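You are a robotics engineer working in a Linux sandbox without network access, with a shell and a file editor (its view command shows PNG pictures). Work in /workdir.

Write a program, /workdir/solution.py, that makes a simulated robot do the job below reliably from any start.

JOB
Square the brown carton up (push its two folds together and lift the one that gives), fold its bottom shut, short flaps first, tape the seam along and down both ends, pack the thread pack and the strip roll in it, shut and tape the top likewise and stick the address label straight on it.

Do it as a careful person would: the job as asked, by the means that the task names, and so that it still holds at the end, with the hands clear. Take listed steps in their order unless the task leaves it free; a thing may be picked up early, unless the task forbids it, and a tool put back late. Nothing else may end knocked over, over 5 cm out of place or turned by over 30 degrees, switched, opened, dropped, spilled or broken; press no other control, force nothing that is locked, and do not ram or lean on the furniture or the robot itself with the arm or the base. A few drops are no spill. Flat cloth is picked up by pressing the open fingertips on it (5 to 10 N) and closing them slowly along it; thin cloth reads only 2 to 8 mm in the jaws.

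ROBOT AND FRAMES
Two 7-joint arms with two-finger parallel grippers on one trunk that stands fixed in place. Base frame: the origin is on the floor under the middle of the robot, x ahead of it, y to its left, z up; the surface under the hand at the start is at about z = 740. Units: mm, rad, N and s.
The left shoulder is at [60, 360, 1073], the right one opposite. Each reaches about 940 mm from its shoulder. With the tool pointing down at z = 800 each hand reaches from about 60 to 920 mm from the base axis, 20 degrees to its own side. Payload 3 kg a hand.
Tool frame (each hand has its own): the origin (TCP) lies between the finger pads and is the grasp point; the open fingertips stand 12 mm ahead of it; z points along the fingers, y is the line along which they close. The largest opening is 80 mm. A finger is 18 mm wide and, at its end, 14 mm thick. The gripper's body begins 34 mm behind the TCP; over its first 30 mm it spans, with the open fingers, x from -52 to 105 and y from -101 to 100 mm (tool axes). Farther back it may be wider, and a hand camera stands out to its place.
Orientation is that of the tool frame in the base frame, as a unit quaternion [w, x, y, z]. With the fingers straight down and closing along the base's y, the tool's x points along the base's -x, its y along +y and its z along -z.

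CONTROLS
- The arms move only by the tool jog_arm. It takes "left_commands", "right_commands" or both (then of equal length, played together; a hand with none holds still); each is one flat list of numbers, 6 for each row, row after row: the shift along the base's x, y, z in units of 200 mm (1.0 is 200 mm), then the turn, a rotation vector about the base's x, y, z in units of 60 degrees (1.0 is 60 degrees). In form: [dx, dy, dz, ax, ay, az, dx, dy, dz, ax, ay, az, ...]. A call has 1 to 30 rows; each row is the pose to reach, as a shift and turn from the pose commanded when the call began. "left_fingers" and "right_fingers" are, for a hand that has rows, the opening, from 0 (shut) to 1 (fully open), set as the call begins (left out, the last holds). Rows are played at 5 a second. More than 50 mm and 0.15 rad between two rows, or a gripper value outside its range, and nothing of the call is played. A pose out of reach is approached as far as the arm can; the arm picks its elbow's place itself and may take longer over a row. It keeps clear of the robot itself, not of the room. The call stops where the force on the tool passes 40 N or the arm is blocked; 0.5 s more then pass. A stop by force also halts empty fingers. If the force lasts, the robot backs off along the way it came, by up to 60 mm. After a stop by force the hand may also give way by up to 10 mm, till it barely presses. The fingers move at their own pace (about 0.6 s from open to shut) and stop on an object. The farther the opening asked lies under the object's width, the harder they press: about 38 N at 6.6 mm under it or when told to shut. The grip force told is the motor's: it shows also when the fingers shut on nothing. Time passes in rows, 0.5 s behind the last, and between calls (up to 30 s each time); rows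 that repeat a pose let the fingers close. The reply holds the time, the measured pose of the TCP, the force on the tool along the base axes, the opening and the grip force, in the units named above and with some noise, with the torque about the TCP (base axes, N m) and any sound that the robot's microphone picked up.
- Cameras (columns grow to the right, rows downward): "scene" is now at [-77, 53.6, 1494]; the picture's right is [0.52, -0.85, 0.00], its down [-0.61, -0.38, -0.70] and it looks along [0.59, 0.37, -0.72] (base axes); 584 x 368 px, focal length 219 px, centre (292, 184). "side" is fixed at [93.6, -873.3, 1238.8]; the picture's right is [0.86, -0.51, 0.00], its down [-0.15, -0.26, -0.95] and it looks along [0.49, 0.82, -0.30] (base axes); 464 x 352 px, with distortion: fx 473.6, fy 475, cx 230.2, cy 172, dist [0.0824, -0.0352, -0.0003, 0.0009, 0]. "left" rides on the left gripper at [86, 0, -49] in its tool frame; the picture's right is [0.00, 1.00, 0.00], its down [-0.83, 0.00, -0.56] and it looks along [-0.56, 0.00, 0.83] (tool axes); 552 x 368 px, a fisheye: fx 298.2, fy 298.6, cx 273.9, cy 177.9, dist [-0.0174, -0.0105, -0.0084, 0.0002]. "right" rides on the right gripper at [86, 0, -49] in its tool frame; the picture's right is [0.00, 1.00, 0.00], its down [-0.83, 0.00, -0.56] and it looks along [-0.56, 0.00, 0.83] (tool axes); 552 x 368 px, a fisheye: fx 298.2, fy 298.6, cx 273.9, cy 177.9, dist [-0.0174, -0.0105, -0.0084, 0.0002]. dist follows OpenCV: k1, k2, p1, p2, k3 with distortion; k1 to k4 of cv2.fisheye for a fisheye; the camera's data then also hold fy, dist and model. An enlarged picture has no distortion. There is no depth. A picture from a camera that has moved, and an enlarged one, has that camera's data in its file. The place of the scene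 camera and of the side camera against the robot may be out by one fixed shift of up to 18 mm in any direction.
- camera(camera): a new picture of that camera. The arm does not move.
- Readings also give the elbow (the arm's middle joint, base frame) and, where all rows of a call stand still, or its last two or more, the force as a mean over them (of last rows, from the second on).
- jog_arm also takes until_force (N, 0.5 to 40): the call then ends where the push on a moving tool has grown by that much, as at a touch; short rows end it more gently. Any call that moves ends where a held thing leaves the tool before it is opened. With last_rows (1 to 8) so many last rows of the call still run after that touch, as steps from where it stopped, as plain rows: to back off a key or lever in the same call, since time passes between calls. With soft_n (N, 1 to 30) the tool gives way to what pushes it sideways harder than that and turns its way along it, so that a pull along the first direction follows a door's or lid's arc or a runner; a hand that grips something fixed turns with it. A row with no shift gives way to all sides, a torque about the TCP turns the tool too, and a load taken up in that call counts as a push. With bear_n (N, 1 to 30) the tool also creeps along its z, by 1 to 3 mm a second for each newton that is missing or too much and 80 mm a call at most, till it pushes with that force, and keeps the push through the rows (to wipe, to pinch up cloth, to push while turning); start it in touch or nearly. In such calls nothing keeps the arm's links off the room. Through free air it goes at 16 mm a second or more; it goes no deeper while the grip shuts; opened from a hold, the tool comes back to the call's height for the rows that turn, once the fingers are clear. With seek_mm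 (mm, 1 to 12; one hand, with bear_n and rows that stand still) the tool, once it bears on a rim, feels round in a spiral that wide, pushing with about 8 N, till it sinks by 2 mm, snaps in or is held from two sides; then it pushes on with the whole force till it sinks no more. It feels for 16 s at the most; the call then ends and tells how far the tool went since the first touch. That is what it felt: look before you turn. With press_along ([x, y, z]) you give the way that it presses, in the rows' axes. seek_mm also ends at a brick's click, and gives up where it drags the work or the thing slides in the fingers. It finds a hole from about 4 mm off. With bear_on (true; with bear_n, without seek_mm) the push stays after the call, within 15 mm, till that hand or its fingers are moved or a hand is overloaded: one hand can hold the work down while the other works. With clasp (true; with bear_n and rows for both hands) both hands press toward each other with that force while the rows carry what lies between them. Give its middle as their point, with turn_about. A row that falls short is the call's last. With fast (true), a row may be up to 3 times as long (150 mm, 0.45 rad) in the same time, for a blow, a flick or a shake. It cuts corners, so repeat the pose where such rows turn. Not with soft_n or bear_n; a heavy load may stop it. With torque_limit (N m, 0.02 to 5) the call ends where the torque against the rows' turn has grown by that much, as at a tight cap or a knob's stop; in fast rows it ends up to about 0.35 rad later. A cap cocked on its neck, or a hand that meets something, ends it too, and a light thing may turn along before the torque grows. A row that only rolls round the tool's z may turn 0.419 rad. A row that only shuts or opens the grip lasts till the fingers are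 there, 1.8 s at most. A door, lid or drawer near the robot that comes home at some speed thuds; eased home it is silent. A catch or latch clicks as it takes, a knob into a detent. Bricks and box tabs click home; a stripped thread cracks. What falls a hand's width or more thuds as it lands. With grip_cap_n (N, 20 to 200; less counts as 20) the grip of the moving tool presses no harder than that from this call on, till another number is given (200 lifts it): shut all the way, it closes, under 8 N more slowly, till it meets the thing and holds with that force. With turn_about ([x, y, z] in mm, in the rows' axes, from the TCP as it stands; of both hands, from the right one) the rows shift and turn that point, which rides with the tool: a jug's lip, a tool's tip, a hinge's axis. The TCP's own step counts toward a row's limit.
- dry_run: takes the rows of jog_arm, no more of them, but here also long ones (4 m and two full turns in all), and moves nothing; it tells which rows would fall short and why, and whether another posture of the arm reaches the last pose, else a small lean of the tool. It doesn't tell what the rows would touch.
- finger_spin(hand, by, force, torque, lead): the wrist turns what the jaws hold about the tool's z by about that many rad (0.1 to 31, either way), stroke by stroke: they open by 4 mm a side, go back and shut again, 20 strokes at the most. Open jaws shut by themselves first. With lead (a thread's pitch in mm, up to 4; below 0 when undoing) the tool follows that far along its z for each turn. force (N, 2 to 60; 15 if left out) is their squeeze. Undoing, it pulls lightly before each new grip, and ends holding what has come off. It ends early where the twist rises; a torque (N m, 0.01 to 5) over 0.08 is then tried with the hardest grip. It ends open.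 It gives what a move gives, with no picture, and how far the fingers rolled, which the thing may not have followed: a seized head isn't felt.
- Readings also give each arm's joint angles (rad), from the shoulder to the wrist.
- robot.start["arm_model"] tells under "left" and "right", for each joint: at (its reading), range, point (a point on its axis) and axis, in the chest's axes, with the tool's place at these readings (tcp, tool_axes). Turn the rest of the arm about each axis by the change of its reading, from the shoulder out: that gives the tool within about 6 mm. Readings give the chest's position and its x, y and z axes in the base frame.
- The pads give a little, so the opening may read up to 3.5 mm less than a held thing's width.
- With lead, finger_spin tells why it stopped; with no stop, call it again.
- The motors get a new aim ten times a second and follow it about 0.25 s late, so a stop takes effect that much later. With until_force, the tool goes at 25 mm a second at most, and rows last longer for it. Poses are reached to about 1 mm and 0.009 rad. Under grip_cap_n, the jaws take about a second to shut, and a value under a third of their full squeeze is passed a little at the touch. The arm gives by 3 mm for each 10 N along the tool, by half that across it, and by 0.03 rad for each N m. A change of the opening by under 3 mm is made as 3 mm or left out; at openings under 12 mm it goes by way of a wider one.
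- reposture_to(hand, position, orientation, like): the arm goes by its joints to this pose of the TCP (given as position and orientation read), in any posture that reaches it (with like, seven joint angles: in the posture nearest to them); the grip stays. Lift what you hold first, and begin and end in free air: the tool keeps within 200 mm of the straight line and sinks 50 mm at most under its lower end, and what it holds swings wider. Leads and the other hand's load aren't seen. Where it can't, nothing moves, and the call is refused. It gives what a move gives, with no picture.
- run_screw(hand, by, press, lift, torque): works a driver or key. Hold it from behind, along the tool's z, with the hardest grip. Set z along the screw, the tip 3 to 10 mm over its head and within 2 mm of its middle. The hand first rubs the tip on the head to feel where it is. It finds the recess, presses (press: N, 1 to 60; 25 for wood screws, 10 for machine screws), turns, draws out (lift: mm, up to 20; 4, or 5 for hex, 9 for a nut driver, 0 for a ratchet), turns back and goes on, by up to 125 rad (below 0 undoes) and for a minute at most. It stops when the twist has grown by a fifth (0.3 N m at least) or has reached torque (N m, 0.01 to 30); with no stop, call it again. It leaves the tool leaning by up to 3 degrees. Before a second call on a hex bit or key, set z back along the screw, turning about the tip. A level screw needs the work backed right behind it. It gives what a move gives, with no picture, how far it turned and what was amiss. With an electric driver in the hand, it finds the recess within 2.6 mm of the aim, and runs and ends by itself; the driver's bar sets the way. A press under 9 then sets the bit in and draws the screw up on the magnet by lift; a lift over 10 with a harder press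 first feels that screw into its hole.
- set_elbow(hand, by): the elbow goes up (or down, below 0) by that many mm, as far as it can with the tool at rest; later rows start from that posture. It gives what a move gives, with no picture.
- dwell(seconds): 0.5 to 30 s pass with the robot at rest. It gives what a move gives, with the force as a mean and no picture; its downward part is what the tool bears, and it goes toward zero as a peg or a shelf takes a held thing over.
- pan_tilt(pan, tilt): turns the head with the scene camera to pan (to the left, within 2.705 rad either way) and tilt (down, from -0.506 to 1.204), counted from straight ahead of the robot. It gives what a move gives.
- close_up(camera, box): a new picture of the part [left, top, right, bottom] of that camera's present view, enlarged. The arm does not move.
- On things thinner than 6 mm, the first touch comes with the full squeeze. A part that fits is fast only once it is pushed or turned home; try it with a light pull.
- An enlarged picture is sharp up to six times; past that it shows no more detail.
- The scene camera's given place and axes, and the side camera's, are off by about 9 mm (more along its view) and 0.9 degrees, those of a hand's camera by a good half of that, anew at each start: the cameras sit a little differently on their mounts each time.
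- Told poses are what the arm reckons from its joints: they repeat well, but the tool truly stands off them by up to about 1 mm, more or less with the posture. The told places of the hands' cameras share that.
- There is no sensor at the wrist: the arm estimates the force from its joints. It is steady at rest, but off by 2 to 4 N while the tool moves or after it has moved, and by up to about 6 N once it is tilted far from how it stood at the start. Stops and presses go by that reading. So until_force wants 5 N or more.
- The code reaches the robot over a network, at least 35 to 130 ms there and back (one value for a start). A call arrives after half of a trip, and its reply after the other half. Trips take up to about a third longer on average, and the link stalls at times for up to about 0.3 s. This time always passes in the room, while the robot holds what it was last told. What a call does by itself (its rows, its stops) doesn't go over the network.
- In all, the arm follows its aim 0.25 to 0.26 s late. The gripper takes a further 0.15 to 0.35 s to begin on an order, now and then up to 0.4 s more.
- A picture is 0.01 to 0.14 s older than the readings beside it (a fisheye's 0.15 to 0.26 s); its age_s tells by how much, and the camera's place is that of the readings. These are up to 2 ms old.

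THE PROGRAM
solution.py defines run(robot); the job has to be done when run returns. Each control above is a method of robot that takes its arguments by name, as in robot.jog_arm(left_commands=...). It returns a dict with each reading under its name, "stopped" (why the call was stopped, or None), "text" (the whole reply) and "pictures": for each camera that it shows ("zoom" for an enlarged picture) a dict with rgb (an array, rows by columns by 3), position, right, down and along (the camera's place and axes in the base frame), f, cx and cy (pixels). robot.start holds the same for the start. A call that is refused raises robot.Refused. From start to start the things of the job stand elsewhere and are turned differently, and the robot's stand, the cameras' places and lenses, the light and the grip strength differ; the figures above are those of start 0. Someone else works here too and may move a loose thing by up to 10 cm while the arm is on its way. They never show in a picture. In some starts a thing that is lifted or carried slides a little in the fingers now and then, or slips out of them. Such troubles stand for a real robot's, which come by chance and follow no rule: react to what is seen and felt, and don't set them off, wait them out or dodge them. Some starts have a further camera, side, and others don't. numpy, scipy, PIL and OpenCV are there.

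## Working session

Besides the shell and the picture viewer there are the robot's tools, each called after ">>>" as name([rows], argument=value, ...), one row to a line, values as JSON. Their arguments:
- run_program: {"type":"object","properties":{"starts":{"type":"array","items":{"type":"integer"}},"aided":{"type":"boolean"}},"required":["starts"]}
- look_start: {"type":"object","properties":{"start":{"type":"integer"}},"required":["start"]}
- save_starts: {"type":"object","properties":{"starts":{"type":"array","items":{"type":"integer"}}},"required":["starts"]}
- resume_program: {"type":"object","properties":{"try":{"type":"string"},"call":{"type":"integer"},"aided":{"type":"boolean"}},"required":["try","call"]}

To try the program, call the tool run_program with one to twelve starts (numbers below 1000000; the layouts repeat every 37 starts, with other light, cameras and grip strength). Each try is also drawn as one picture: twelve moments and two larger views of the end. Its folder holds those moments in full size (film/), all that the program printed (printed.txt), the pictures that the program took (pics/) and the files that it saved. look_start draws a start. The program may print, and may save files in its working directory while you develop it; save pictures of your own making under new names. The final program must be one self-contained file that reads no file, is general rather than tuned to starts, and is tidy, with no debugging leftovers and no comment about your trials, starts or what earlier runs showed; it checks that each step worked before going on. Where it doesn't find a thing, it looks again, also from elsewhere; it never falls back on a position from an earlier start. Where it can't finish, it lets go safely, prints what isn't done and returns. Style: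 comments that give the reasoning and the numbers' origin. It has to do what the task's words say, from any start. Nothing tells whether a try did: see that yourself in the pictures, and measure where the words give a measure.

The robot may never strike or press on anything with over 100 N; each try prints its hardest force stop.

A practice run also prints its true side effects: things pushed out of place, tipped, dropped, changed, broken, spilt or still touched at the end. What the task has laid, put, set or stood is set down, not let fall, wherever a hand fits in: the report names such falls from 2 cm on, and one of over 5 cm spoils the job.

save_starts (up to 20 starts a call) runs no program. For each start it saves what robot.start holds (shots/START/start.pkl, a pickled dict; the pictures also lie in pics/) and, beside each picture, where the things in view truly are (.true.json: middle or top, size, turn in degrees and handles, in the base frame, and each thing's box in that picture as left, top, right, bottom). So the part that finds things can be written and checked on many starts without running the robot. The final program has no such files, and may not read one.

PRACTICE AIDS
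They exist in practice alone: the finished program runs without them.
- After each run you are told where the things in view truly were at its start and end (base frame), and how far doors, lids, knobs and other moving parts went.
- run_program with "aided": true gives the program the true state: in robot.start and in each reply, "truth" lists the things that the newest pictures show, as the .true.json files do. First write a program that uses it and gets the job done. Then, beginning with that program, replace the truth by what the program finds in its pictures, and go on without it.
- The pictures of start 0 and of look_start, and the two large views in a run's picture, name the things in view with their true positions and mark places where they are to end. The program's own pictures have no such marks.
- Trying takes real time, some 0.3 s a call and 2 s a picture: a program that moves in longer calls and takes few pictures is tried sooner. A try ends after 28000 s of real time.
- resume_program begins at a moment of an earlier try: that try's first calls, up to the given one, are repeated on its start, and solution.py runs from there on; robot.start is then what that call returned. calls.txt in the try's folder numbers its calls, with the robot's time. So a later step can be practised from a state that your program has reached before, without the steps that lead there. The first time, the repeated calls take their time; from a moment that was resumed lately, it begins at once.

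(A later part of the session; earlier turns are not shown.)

View /workdir/dev/m.png

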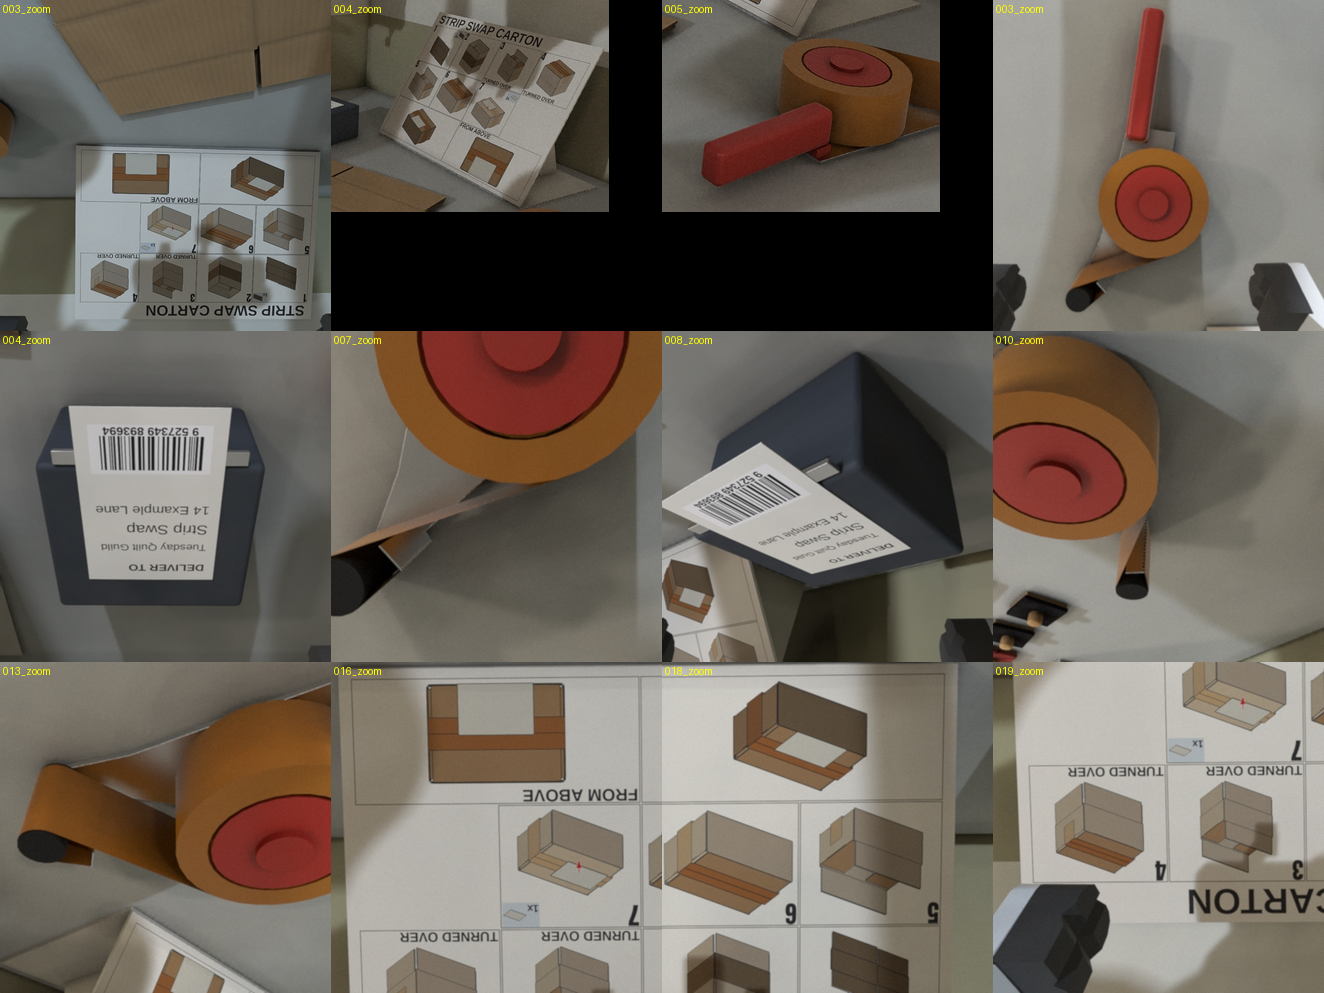

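```bash
cd /workdir && wc src/*.py && cat src/a_geom.py src/b_vision.py
```

```text
   59   213  1486 src/a_geom.py
  192  1211  9470 src/b_vision.py
   56   568  3704 src/c_things.py
  229  1603 11956 src/d_arms.py
   41   214  1651 src/e_plan.py
  745  4969 41990 src/f_job.py
 1322  8778 70257 total
import cv2
import numpy as np
from scipy.spatial.transform import Rotation

# Lengths are in mm and angles in degrees throughout, except for joint angles (rad).
TABLE = 740.0
X, Y, Z = np.eye(3)
LEFT, RIGHT = "left", "right"
SIDES = ((LEFT, 1), (RIGHT, -1))


class Trouble(Exception):
    """A step that did not work."""


# ---------------------------------------------------------------- geometry

def vec(*values):
    return np.array(values, float)


def unit(v):
    return np.asarray(v, float) / np.linalg.norm(v)


def sin(angle):
    return np.sin(np.radians(angle))


def cos(angle):
    return np.cos(np.radians(angle))


def wrap(angle, period=360):
    return (angle + period / 2) % period - period / 2


def rot(axis, angle):
    return Rotation.from_rotvec(unit(axis) * np.radians(angle)).as_matrix()


def down(yaw=0):
    """Fingers straight down; at yaw 0 they close along y and the camera is on the robot's side."""
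    return rot(Z, yaw) @ np.diag([-1.0, 1.0, -1.0])


def placed(points, place):
    """Points given in a thing's own axes, for the thing at place = (x, y, yaw)."""
    c, s = cos(place[2]), sin(place[2])
    return np.asarray(points, float) @ vec([c, s, 0], [-s, c, 0], [0, 0, 1]) + vec(place[0], place[1], 0)


def block(xs, ys, zs):
    return np.array([(x, y, z) for x in xs for y in ys for z in zs], float)


def drum(x, y, radius, zs):
    return np.array([(x + radius * cos(a), y + radius * sin(a), z) for a in range(0, 360, 15) for z in zs])


# ---------------------------------------------------------------- seeing

class Camera:
    """What is learnt about one camera: the table's tint in it, and the error of its mount."""

    def __init__(self):
        self.tint = None
        self.mount = np.zeros(6)    # shift (mm) and turn (degrees) in the camera's own axes


class View:
    """A picture, with its colours counted from the grey of the table, which takes out the cast."""

    def __init__(self, picture, camera, opening=None):
        self.data, self.camera = picture, camera
        self.position = vec(*picture["position"])
        self.axes = np.column_stack([picture[k] for k in ("right", "down", "along")])
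        rgb = cv2.GaussianBlur(picture["rgb"].astype(np.float32), (0, 0), 0.8) + 4    # 4 calms black
        red, green, blue = np.log(rgb).transpose(2, 0, 1)
        rows, columns = np.indices(red.shape)
        self.usable = np.ones(red.shape, np.float32)
        if opening is not None:     # a hand's picture has black corners, and its fingers from row 245 on
            aside = np.abs(columns - picture["cx"])
            self.usable[(rows > 245) & ((aside > 1.1 * opening) | (rows > 320))] = 0
            self.usable[np.hypot(aside, rows - picture["cy"]) > 290] = 0
        colours = np.dstack([red - green, blue - green, np.log(rgb.mean(2))])
        top = self.from_above(np.dstack([colours, self.usable]), grid((340, 900), (-450, 450), 8), TABLE)
        table = top[top[..., 3] > 0.99][:, :3]
        if camera.tint is None:
            camera.tint = np.median(table[:, :2], axis=0)
        grey = table[np.abs(table[:, :2] - camera.tint).max(1) < 0.12, 2]
        level = np.median(grey if len(grey) > 50 else colours[..., 2])
        self.red, self.blue, self.light = (colours - (*camera.tint, level)).astype(np.float32).transpose(2, 0, 1)

    def seen_from(self, points):
        """Points in the camera's axes."""
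        mount = self.camera.mount
        return ((points - self.position) @ self.axes - mount[:3]) @ Rotation.from_rotvec(
            np.radians(mount[3:])).as_matrix()

    def pixels(self, points):
        x, y, z = np.moveaxis(self.seen_from(points), -1, 0)
        d = self.data
        if d.get("model") == "fisheye":
            r = np.hypot(x, y) + 1e-9
            t = np.minimum(np.arctan2(r, z), 1.3)
            scale = t * np.polyval([*d["dist"][::-1], 1], t * t) / r
        else:
            scale = 1 / np.maximum(z, 1)
        return np.stack([d["cx"] + d["f"] * x * scale, d["cy"] + d.get("fy", d["f"]) * y * scale], -1)

    def from_above(self, image, cells, height):
        """The image as it lies on a level plane; zero where the camera doesn't see."""
        return sample(image, self.pixels(np.dstack([cells, np.full(cells.shape[:2], height)])))

    def likeness(self, colour):
        """From -1 (not that colour) to 1; 0 where the picture can't tell."""
        return np.clip(np.min(colour(self), axis=0), -1, 1) * self.usable


def grid(xs, ys, pitch):
    return np.dstack(np.meshgrid(np.arange(*xs, pitch), np.arange(*ys, pitch), indexing="ij")).astype(float)


def sample(image, pixels):
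    pixels = np.clip(pixels, -9, 9999).astype(np.float32)
    return cv2.remap(image.astype(np.float32), pixels[..., 0], pixels[..., 1], cv2.INTER_LINEAR)


# Each limit lies about half way between the thing's (red, blue) and what surrounds it: table (0, 0),
# card (0.2, -0.3), the gun's red (0.95, -0.1), its tape (0.37, -0.65), pack (0.7, 0.55), roll (0.7, -1.5).
def brown(v):
    return (v.red - 0.10) / 0.05, (v.red - v.blue - 0.27) / 0.1, (0.55 - v.red) / 0.05


def card(v):
    """Brown, or the pale brown (0.09, -0.1) of an upright face that catches the light."""
    return ((v.red - 0.05) / 0.04, (v.red - v.blue - np.interp(v.light, (-0.6, -0.25), (0.27, 0.14))) / 0.1,
            (0.55 - v.red) / 0.05)


def red(v):
    return (v.red + 0.35 * v.blue - 0.50) / 0.1, (0.25 - v.blue) / 0.1, (v.blue + 0.7) / 0.1


def purple(v):
    return (v.red - 0.30) / 0.1, (v.blue - 0.22) / 0.1


def orange(v):
    return (v.red - 0.42) / 0.1, (-0.65 - v.blue) / 0.1


def white(v):
    """The label against its feeder (0.35 and -0.9 in light), with the print wiped out."""
    return (cv2.morphologyEx(v.light, cv2.MORPH_CLOSE, np.ones((5, 5))) + 0.2) / 0.15,


def search(view, colour, solids, around, reach, yaws):
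    """Slides the thing's silhouette over a top view: the place that is most its colour inside and least
    so in a rim around. Gives that place and a mark that is 1 for a perfect match."""
    pitch = 3
    height = np.mean([s[:, 2].mean() for s in solids])
    half = int(2 * np.abs(np.vstack(solids)[:, :2]).max() / pitch) + 12
    pad = reach + half * pitch
    cells = grid(*[(c - p, c + p) for c, p in zip(around[:2], np.broadcast_to(pad, 2))], pitch)
    top = view.from_above(view.likeness(colour), cells, height)
    eye, best = view.position, (None, -np.inf)
    for yaw in yaws:
        inside = np.zeros((2 * half + 1,) * 2, np.uint8)
        for solid in solids:
            rays = placed(solid, (*around[:2], yaw)) - eye
            flat = (eye + rays * (height - eye[2]) / rays[:, 2:])[:, :2] - around[:2]
            cv2.fillConvexPoly(inside, cv2.convexHull(np.rint(flat[:, ::-1] / pitch + half).astype(np.int32)), 1)
        rim = cv2.dilate(inside, np.ones((9, 9))) - inside
        marks = cv2.matchTemplate(top, np.float32(inside / inside.sum() - rim / rim.sum()) / 2, cv2.TM_CCORR)
        i, j = np.unravel_index(marks.argmax(), marks.shape)
        if marks[i, j] > best[1]:
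            best = vec(*cells[i + half, j + half], yaw), marks[i, j]
    return best


def outline(view, solids):
    """Points on the silhouette of several convex solids, as weights on their stacked corners, with the
    silhouette's outward direction in the picture."""
    corners = np.vstack(solids)
    local = view.seen_from(corners)
    flat = local[:, :2] / np.maximum(local[:, 2:], 1)
    hulls, first = [], 0
    for solid in solids:
        hulls.append(first + cv2.convexHull(np.float32(flat[first:first + len(solid)] * 1000),
                                            returnPoints=False)[:, 0])
        first += len(solid)
    start, end = np.concatenate(hulls), np.concatenate([np.roll(h, -1) for h in hulls])
    count = np.ceil(np.linalg.norm(flat[end] - flat[start], axis=1) * view.data["f"] / 4).astype(int).clip(1, 80)
    share = np.concatenate([(np.arange(n) + 0.5) / n for n in count])[:, None]
    start, end = np.repeat(start, count), np.repeat(end, count)
    weights = np.eye(len(corners))[start] * (1 - share) + np.eye(len(corners))[end] * share

    def outward(along):
        return along[:, ::-1] * (1, -1) / (np.linalg.norm(along, axis=1, keepdims=True) + 1e-12)

    points = weights @ local
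    beyond = points[:, :2] / np.maximum(points[:, 2:], 1) + outward(flat[end] - flat[start]) * 3 / view.data["f"]
    free = points[:, 2] > 20
    for hull in hulls:
        normals = outward(flat[np.roll(hull, -1)] - flat[hull])
        free &= (beyond @ normals.T - (flat[hull] * normals).sum(1)).max(1) > 0
    points = weights @ corners
    normals = outward(view.pixels(points + 0.01 * (corners[end] - corners[start])) - view.pixels(points))
    free &= sample(view.usable, view.pixels(points)[None])[0] > 0.99
    return weights[free], normals[free]


def fit(views, colour, shape, guess, doubt, spans=(16, 12, 8, 5, 4, 4)):
    """Bends the numbers in `guess` till the silhouette of shape(numbers) lies on the colour's edges in all
    views; `doubt` is how far each may be off. Gives them and the share of the outline that matches."""
    maps = [view.likeness(colour) for view in views]
    numbers, doubt, share = np.array(guess, float), np.array(doubt, float), 0.0
    for span in spans:
        solids, edges, total = shape(numbers), [], 0
        offsets = np.arange(-span, span + 0.1, 0.25)
        for view, likeness in zip(views, maps):
            weights, normals = outline(view, solids)
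            if len(weights):
                pixels = view.pixels(weights @ np.vstack(solids))
                # Summed up from inside to outside, the likeness peaks on the edge.
                sums = sample(likeness, pixels[:, None] + normals[:, None] * offsets[:, None]).cumsum(1)
                found = (sums.max(1) - sums[:, 0] > 3) & (sums.max(1) - sums[:, -1] > 3)
                target = (pixels * normals).sum(1) + offsets[sums.argmax(1)] + 0.125
                edges.append((view, weights[found], normals[found], target[found]))
                total += len(weights)

        def misses(values):
            corners = np.vstack(shape(values))
            return np.concatenate([(v.pixels(w @ corners) * n).sum(1) - t for v, w, n, t in edges] or [[]])

        for _ in range(3):
            miss = misses(numbers)
            slopes = np.column_stack([(misses(numbers + 0.01 * e) - miss) / 0.01 for e in np.eye(len(numbers))])
            # Neighbouring points err alike, so each counts a tenth; far-off ones count less still.
            trust = 0.1 / (1 + (miss / (span / 4)) ** 2)
            numbers = numbers - np.linalg.solve(slopes.T * trust @ slopes + np.diag(doubt ** -2),
                                                slopes.T * trust @ miss + (numbers - guess) / doubt ** 2)
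        share = (np.abs(misses(numbers)) < 2).sum() / max(total, 30)
    return numbers, share


def rigid(solids):
    return lambda place: [placed(s, place) for s in solids]
```

```bash
cd /workdir && cat src/c_things.py src/d_arms.py src/e_plan.py
```

```text
# ---------------------------------------------------------------- the things

class Thing:
    """What to look for: its colour, its shape (z from the floor), how it may be turned, and the hand that
    looks at it from `back` before and `above` over it."""

    def __init__(self, name, colour, solids, yaws, hand, back, above):
        self.name, self.colour, self.solids, self.yaws = name, colour, solids, yaws
        self.hand, self.back = hand, back
        self.top = max(s[:, 2].max() for s in solids)
        self.look_height = self.top + above


# At yaw 0 the flat carton's folds lie left and right, and its bottom flaps point at the robot. It has
# two layers, each a long wall (200, flaps out to 116) and a short one (140, flaps out to 112).
FLAT = Thing("carton", brown, [block((-116, 116), (-170, 30), (749, 752.5)), block((-112, 112), (30, 170), (744, 749)),
                               block((-116, 116), (-30, 170), (740, 743.5)), block((-112, 112), (-170, -30), (742, 746))],
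             range(-90, 90, 5), LEFT, 114, 290)
PACK = Thing("thread pack", purple, [block((-52.5, 52.5), (-19, 19), (740, 790))], range(-90, 90, 10), LEFT, 35, 190)
ROLL = Thing("strip roll", orange, [drum(0, 0, 26.7, (774, 790))], [0], LEFT, 35, 190)      # the part over its paper band
# The gun's red parts, handle and hub, about the place where the handle is gripped.
GUN = Thing("tape gun", red, [block((-114, 17), (-10.5, 10.5), (757, 783)), drum(71.5, 26.5, 36.5, (797, 799))],
            range(-90, 90, 5), RIGHT, 60, 220)
LABEL = Thing("address label", white, [block((-57, 57), (-38, 38), (814.5, 815))], range(-60, 61, 5), LEFT, 50, 170)
GUN_BODY = [block((-116, 10), (-11, 11), (740, 781)), drum(69, 26, 57, (740, 798)), block((60, 192), (-52, 0), (740, 798))]
FEEDER = [block((-57, 86), (-60, 60), (740, 815))]

CARD, SLOT = 3.5, 3     # the card's thickness, and what a flap is narrower than its wall on each side
HALF_LONG, HALF_WIDE = 100 + CARD, 70 + CARD      # the squared carton's outside
LONG_HINGE, SHORT_HINGE, FLAP = 46, 42, 70      # hinges from the middle of the walls, and a flap's length
ON_FLAPS, ON_BOTTOM = 856.0, 787.75     # height of that middle, bottom up on open flaps and upright


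def opened(angle, upper, lower):
    """The opened carton about its middle, the seam along x, with this angle between its walls and its
    flaps (two short, two long) at those angles: 0 is in line with the wall and 90 is shut."""
    walls, flaps, short_side = [], [], 70 * vec(cos(angle), sin(angle), 0)
    for i, (middle, way, half, hinge) in enumerate(((100 * X, angle - 90, 70, SHORT_HINGE), (-100 * X, angle + 90, 70, SHORT_HINGE),
                                                    (short_side, 90, 100, LONG_HINGE), (-short_side, -90, 100, LONG_HINGE))):
        walls.append(placed(block((0, CARD), (-half, half), (-hinge, hinge)), (*middle[:2], way)))
        for bend, mirror in ((upper[i], 1), (lower[i], -1)):
            flap = block((-CARD / 2, CARD / 2), (SLOT - half, half - SLOT), (0, FLAP)) @ rot(Y, bend) + vec(CARD / 2, 0, hinge)
            flaps.append(placed(flap * (1, 1, mirror), (*middle[:2], way)))
    return [np.vstack(walls), *flaps]


def standing(middle, place, flaps):
    """The carton on its open top flaps or on its shut bottom, by the height of its middle."""
    return [placed(s + middle * Z, place) for s in opened(90, flaps, [0 if middle == ON_FLAPS else 90] * 4)]


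def tube(place, angle):
    """The carton on its front wall, the side walls at this angle to the table."""
    middle = vec(0, -70 * cos(angle), TABLE + CARD + 70 * sin(angle))
    return [placed(s @ vec(-Y, Z, -X) + middle, place) for s in opened(angle, [0] * 4, [0] * 4)]

# ---------------------------------------------------------------- moving

def mirrored(pose):
    """The right hand's twin of a pose of the left hand."""
    flip = np.diag([1.0, -1.0, 1.0])
    return flip @ pose[0], flip @ pose[1] @ flip


def pair(pose):
    return {LEFT: pose, RIGHT: mirrored(pose)}


class Arms:
    """The robot's controls in terms of poses: (position, rotation matrix), either of which may be None
    to keep it. With `at`, poses are given in the axes of a thing that stands at that place."""

    def __init__(self, robot):
        self.robot, self.now, self.heard = robot, dict(robot.start), ""
        self.aim = {hand: self.pose(hand) for hand, _ in SIDES}

    def call(self, name, **arguments):
        reply = getattr(self.robot, name)(**arguments)
        self.now.update(reply)
        self.heard += "".join(line for line in reply["text"].splitlines() if line.startswith("heard"))
        return reply

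    def pose(self, hand):
        w, x, y, z = self.now[hand + "_orientation"]
        return vec(*self.now[hand + "_position"]), Rotation.from_quat([x, y, z, w]).as_matrix()

    def opening(self, hand):
        return self.now[hand + "_opening"]

    def force(self, hand):
        return vec(*self.now[hand + "_force"])

    @staticmethod
    def absolute(pose, at, last):
        return (last[0] if pose[0] is None else placed(pose[0], at),
                last[1] if pose[1] is None else rot(Z, at[2]) @ pose[1])

    def move(self, *waypoints, at=(0, 0, 0), step=40, turn=8, hold=0, fingers=None, **options):
        """Moves straight through the waypoints ({hand: pose}) by at most `step` and `turn` a row, and
        waits `hold` rows. True if a touch that was asked for ended it."""
        hands = [hand for hand, _ in SIDES if any(hand in w for w in waypoints)]
        rows = [{hand: self.aim[hand] for hand in hands}]
        for waypoint in waypoints:
            ways = {}
            for hand, (p, r) in rows[-1].items():
                to_p, to_r = self.absolute(waypoint.get(hand, (None, None)), at, (p, r))
                ways[hand] = p, r, to_p - p, Rotation.from_matrix(to_r @ r.T).as_rotvec()
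            count = max(1, int(np.ceil(max(max(np.linalg.norm(shift) / step, np.degrees(np.linalg.norm(spin)) / turn)
                                           for _, _, shift, spin in ways.values()) - 1e-6)))
            rows += [{hand: (p + shift * k, Rotation.from_rotvec(spin * k).as_matrix() @ r)
                      for hand, (p, r, shift, spin) in ways.items()} for k in np.arange(1, count + 1) / count]
        rows = rows[1:] + rows[-1:] * hold
        if fingers is not None:
            options.update({hand + "_fingers": min(fingers / 80, 1) for hand in hands})
        for part in np.array_split(np.array(rows), np.ceil(len(rows) / 30)):
            for hand in hands:
                p0, r0 = self.aim[hand]
                options[hand + "_commands"] = [float(v) for p, r in (row[hand] for row in part) for v in (
                    *(p - p0) / 200, *Rotation.from_matrix(r @ r0.T).as_rotvec() / (np.pi / 3))]
            reply = self.call("jog_arm", **options)
            self.aim.update(part[-1])
            if reply["stopped"]:
                self.aim = {hand: self.pose(hand) for hand, _ in SIDES}
                if "as much as was asked" in reply["stopped"]:
                    return True
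                raise Trouble(reply["stopped"])
            for hand in hands:
                if "out of reach" in reply["text"] and np.linalg.norm(self.pose(hand)[0] - self.aim[hand][0]) > 5:
                    self.aim[hand] = self.pose(hand)
                    raise Trouble(f"the {hand} hand doesn't reach its pose")
        return False

    def go(self, hand, *poses, **options):
        return self.move(*({hand: pose} for pose in poses), **options)

    def shift(self, hands, by, **options):
        return self.move({hand: (self.aim[hand][0] + by, None) for hand in hands}, **options)

    def rise(self, hands, height):
        ways = {hand: (vec(*self.aim[hand][0][:2], height), None) for hand in hands if self.aim[hand][0][2] < height - 1}
        if ways:
            self.move(ways)

    def grip(self, hand, opening, **options):
        self.go(hand, (None, None), fingers=opening, hold=4, **options)
        return self.opening(hand)

    def solve(self, hand, pose, like):
        """The joint angles for this pose that Newton's method reaches from those in `like`."""
        model, angles = self.now["arm_model"][hand], vec(*like)
        for _ in range(25):
            turn, origin, points, axes = np.eye(3), vec(*self.now["chest position"]), [], []
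            for point, axis, change in zip(model["point"], model["axis"], angles - model["at"]):
                points.append(turn @ point + origin)
                axes.append(turn @ axis)
                spin = rot(axis, np.degrees(change))
                origin, turn = origin + turn @ (point - spin @ point), turn @ spin
            tcp = turn @ model["tcp"] + origin
            miss = np.r_[(pose[0] - tcp) / 1000, Rotation.from_matrix(pose[1] @ model["tool_axes"] @ turn.T).as_rotvec()]
            slopes = np.hstack([np.cross(axes, tcp - points) / 1000, axes]).T
            step = slopes.T @ np.linalg.solve(slopes @ slopes.T + 1e-4 * np.eye(6), miss)
            angles = np.clip(angles + step / max(1, np.abs(step).max() / 0.4), *np.transpose(model["range"]))
        return angles.tolist()

    def swing(self, hand, pose, like, at=(0, 0, 0)):
        """Goes by the joints. The posture is given exactly, which leaves the arm no choice of elbow."""
        position, turn = pose = self.absolute(pose, at, self.aim[hand])
        x, y, z, w = Rotation.from_matrix(turn).as_quat().tolist()
        reply = self.call("reposture_to", hand=hand, position=position.tolist(), orientation=[w, x, y, z],
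                          like=self.solve(hand, pose, like))
        self.aim[hand] = pose
        if reply["stopped"]:
            self.aim = {hand: self.pose(hand) for hand, _ in SIDES}
            raise Trouble(reply["stopped"])

    def hover(self, hand, position, yaw=0):
        """Swings to there with the fingers down. Straight moves that turn the hand, or that raise the upper arm
        through the vertical, carry the elbow outward, and the wall is near. So the shoulder stays square,
        or turns inward where the upper arm leans ahead (from 560 out at z = 1040, nearer when lower)."""
        side = dict(SIDES)[hand]
        across, ahead = 360 - side * position[1], position[0] - 60
        inward = np.arctan2(across, ahead)
        shoulder = max(inward + 0.2, 0) * (np.hypot(across, ahead) > 560 + 0.7 * (position[2] - 1040))
        try:
            self.swing(hand, (position, down(yaw)), [shoulder, 0, inward - shoulder, 2.2, 0, 1, inward + side * np.radians(yaw)])
        except self.robot.Refused:      # a swing needs more room beside the other arm than a straight move
            self.go(hand, (position, down(yaw)))


# Postures (the same numbers serve either arm). All keep the elbow in, as there is a wall on the left.
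PUSHING = [0.1, -0.12, -0.1, 2.71, 0.6, 0.65, -2.1]
CLASPING = [0.18, 0.3, 0.01, 2.6, 1.97, 1.18, -0.59]
TIPPING = [0.14, 0.44, -0.03, 2.5, 2.0, 1.5, -1.4]
FOLDING = [0.1, 0.4, 0.0, 2.4, 1.6, 1.3, 0.3]
TAPING = [0.45, 1.0, -0.4, 1.3, 2.0, 1.57, 1.4]
PEELING = [-0.06, 0.64, 0.33, 1.9, -2.04, 0.69, 0.45]


# ---------------------------------------------------------------- poses of the hands at the carton
# A fingertip ends 12 beyond the TCP and is 18 wide, hence the 12s and 9s.

def from_hinge(across, height):
    """A point of the carton's cross-section while it is pushed open, from the left hinge of its bottom wall."""
    return vec(0, 100 - across, TABLE + 3.5 + height)


def pusher(angle, press, lift, lean):
    """The left hand against the foot of the left wall, leaning away so that the wall misses its body."""
    finger, side = vec(sin(lean), -cos(lean)), vec(cos(lean), sin(lean))
    height = -2.5 + 12 * cos(lean) + 9 * sin(lean)
    tip, body = vec(0, height) + 9 * side + 12 * finger, vec(0, height) + 50 * side - 45 * finger
    by_tip = -tip[0] - 3.5 * sin(angle) - np.tan(np.radians(lean)) * min(tip[1], 0)
    by_body = (vec(-sin(angle), cos(angle)) @ body - 3.5) / sin(angle)
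    return from_hinge(min(by_tip, by_body) + press, height + lift), rot(X, -lean) @ down(-90)


def lifter(angle, press, lift=0):
    """The right hand with the edge of its fingertips in the groove of the right fold, which rises as the
    carton opens. Flat, it must push on the upper layer alone: a push on the lower one holds the carton shut."""
    lean = np.interp(angle, (10, 50), (25, 0))
    edge = vec(200, lift + np.interp(angle, (10, 30), (1.3, 0))) + (140 - press) * vec(cos(angle), sin(angle))
    tcp = edge + 12 * vec(sin(lean), cos(lean)) + 9 * vec(cos(lean), -sin(lean))
    return from_hinge(*tcp), rot(X, lean) @ down(90)


def bender(angle, press, gap):
    """The right hand astride that fold, 50 open: one fingertip on the top wall, one at the side wall."""
    square, lean = min(angle, 90), np.interp(angle, (100, 125), (15, 0))
    height = 140 * sin(square) + 3.5 + gap - 50 * sin(15)
    fold = vec(200 + 140 * cos(square) + 3.5 * sin(square), 140 * sin(square) - 3.5 * cos(square))
    across = max(fold[0] - (fold[1] - height) * np.tan(np.radians(15)), 200 + (3.5 + height * cos(square)) / sin(square))
    upper = (vec(across - press, height) + 50 * vec(-cos(15), sin(15))
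             + 140 * vec(cos(angle) - cos(square), sin(angle) - sin(square)))
    tcp = upper - 25 * vec(-cos(lean), sin(lean)) + 12 * vec(sin(lean), cos(lean))
    return from_hinge(*tcp), rot(X, lean) @ down()


def slanted(out, height, slant):
    """Both hands from the sides, fingertips at this place, `slant` off the vertical, cameras on top."""
    turn = rot(X, -slant) @ down(90)
    return pair((vec(0, out, height) - 12 * turn[:, 2], turn))


def at_long_flaps(middle, out, up, slant):
    return slanted(71.75 + out, middle + LONG_HINGE + up, slant)


def spreading(angle):
    """Fingertips (out, up from the hinge), slanted by 45, that bend a long flap outward by this angle:
    first the finger's side leads the flap's edge, then its tip takes over, 50 from the hinge."""
    along, normal = vec(sin(angle), cos(angle)), vec(-cos(angle), sin(angle))
    if angle < 45:
        return (FLAP * along + 1.75 * normal - np.interp(angle, (0, 45), (13, 20)) * vec(sin(45), cos(45))
                - 9 * vec(cos(45), -sin(45)))
    return 50 * along + (1.75 + 9 * cos(angle - 45)) * normal


def folding(angle, reach=50):
    """Fingertips, slanted by 70, that hold a long flap at this angle from outside."""
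    along, normal = vec(-sin(angle), cos(angle)), vec(cos(angle), sin(angle))
    if angle < -70:
        return FLAP * along + 1.75 * normal - (FLAP - reach) * vec(sin(70), cos(70)) + 9 * vec(cos(70), -sin(70))
    return reach * along + (1.75 + 9 * abs(cos(angle + 70))) * normal


def peeling(skew):
    """Fingers that dip by 38 towards the label's end, `skew` off its length, closing on its faces."""
    ahead, up = rot(Y, 38) @ X, rot(Y, 38) @ Z
    finger = rot(up, skew) @ ahead
    return np.column_stack([np.cross(up, finger), up, finger])


ROLLER = (178.0, 37.5)      # the gun's roller from the grip: along the handle, and across it


def gun_pose(roller, lean, length=ROLLER[0], force=np.zeros(3)):
    """The right hand's pose that puts the gun's roller there, the handle leaning towards the robot by
    `lean`. Arm and grip give by 0.3 mm/N and 0.04 rad/N m, so the pose lies deeper by what `force` takes."""
    handle = vec(sin(lean), 0, -cos(lean))
    turn = np.column_stack([-handle, np.cross(-Y, handle), Y])
    lever = -turn @ vec(length, ROLLER[1], 0)
    return (roller - lever - 0.3 * force,
            Rotation.from_rotvec(-0.04 * np.cross(lever, force) / 1000).as_matrix() @ turn)


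# ---------------------------------------------------------------- room on the table

PITCH = 4
CELLS = grid((200, 1000), (-520, 700), PITCH)


def footprint(solids, places):
    mask = np.zeros(CELLS.shape[:2], np.uint8)
    for place in places:
        for solid in solids:
            corners = np.rint((placed(solid, place)[:, :2] - CELLS[0, 0]) / PITCH).astype(np.int32)
            cv2.fillConvexPoly(mask, cv2.convexHull(corners[:, ::-1].copy()), 1)
    return mask > 0


def distance(mask):
    return PITCH * cv2.distanceTransform(np.uint8(~mask), cv2.DIST_L2, 5).clip(0, 1000)


def along(route):
    return [a + (b - a) * k for a, b in zip(route, route[1:]) for k in np.linspace(0, 1, 12)]


def drag_route(start, goal, obstacles):
    """Slide first, round a corner that keeps the flat carton clear of the obstacles, then turn."""
    room, unturned = distance(obstacles), vec(*goal[:2], start[2])

    def merit(corner):
        gaps = [min(room[footprint(FLAT.solids, [p])].min(), 30) for p in along([start, corner, unturned])]
        return np.mean(gaps) + 3 * min(gaps) - (np.linalg.norm(corner - start) + np.linalg.norm(unturned - corner)) / 100

    corners = [start + (unturned - start) * (a, b, 0) for a, b in ((0.5, 0.5), (0.6, 0.1), (1, 0), (0.1, 0.6), (0, 1))]
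    return [start, max(corners, key=merit), unturned, goal]


def hand_solids(opening):
    """Seen from above at yaw 0: the open fingers, and the body with its camera."""
    return ([block((-9, 9), (side * opening / 2, side * (opening / 2 + 20)), (0,)) for side in (1, -1)],
            [block((-31, 31), (-101, 101), (0,)), block((-105, 52), (-20, 20), (0,))])
```

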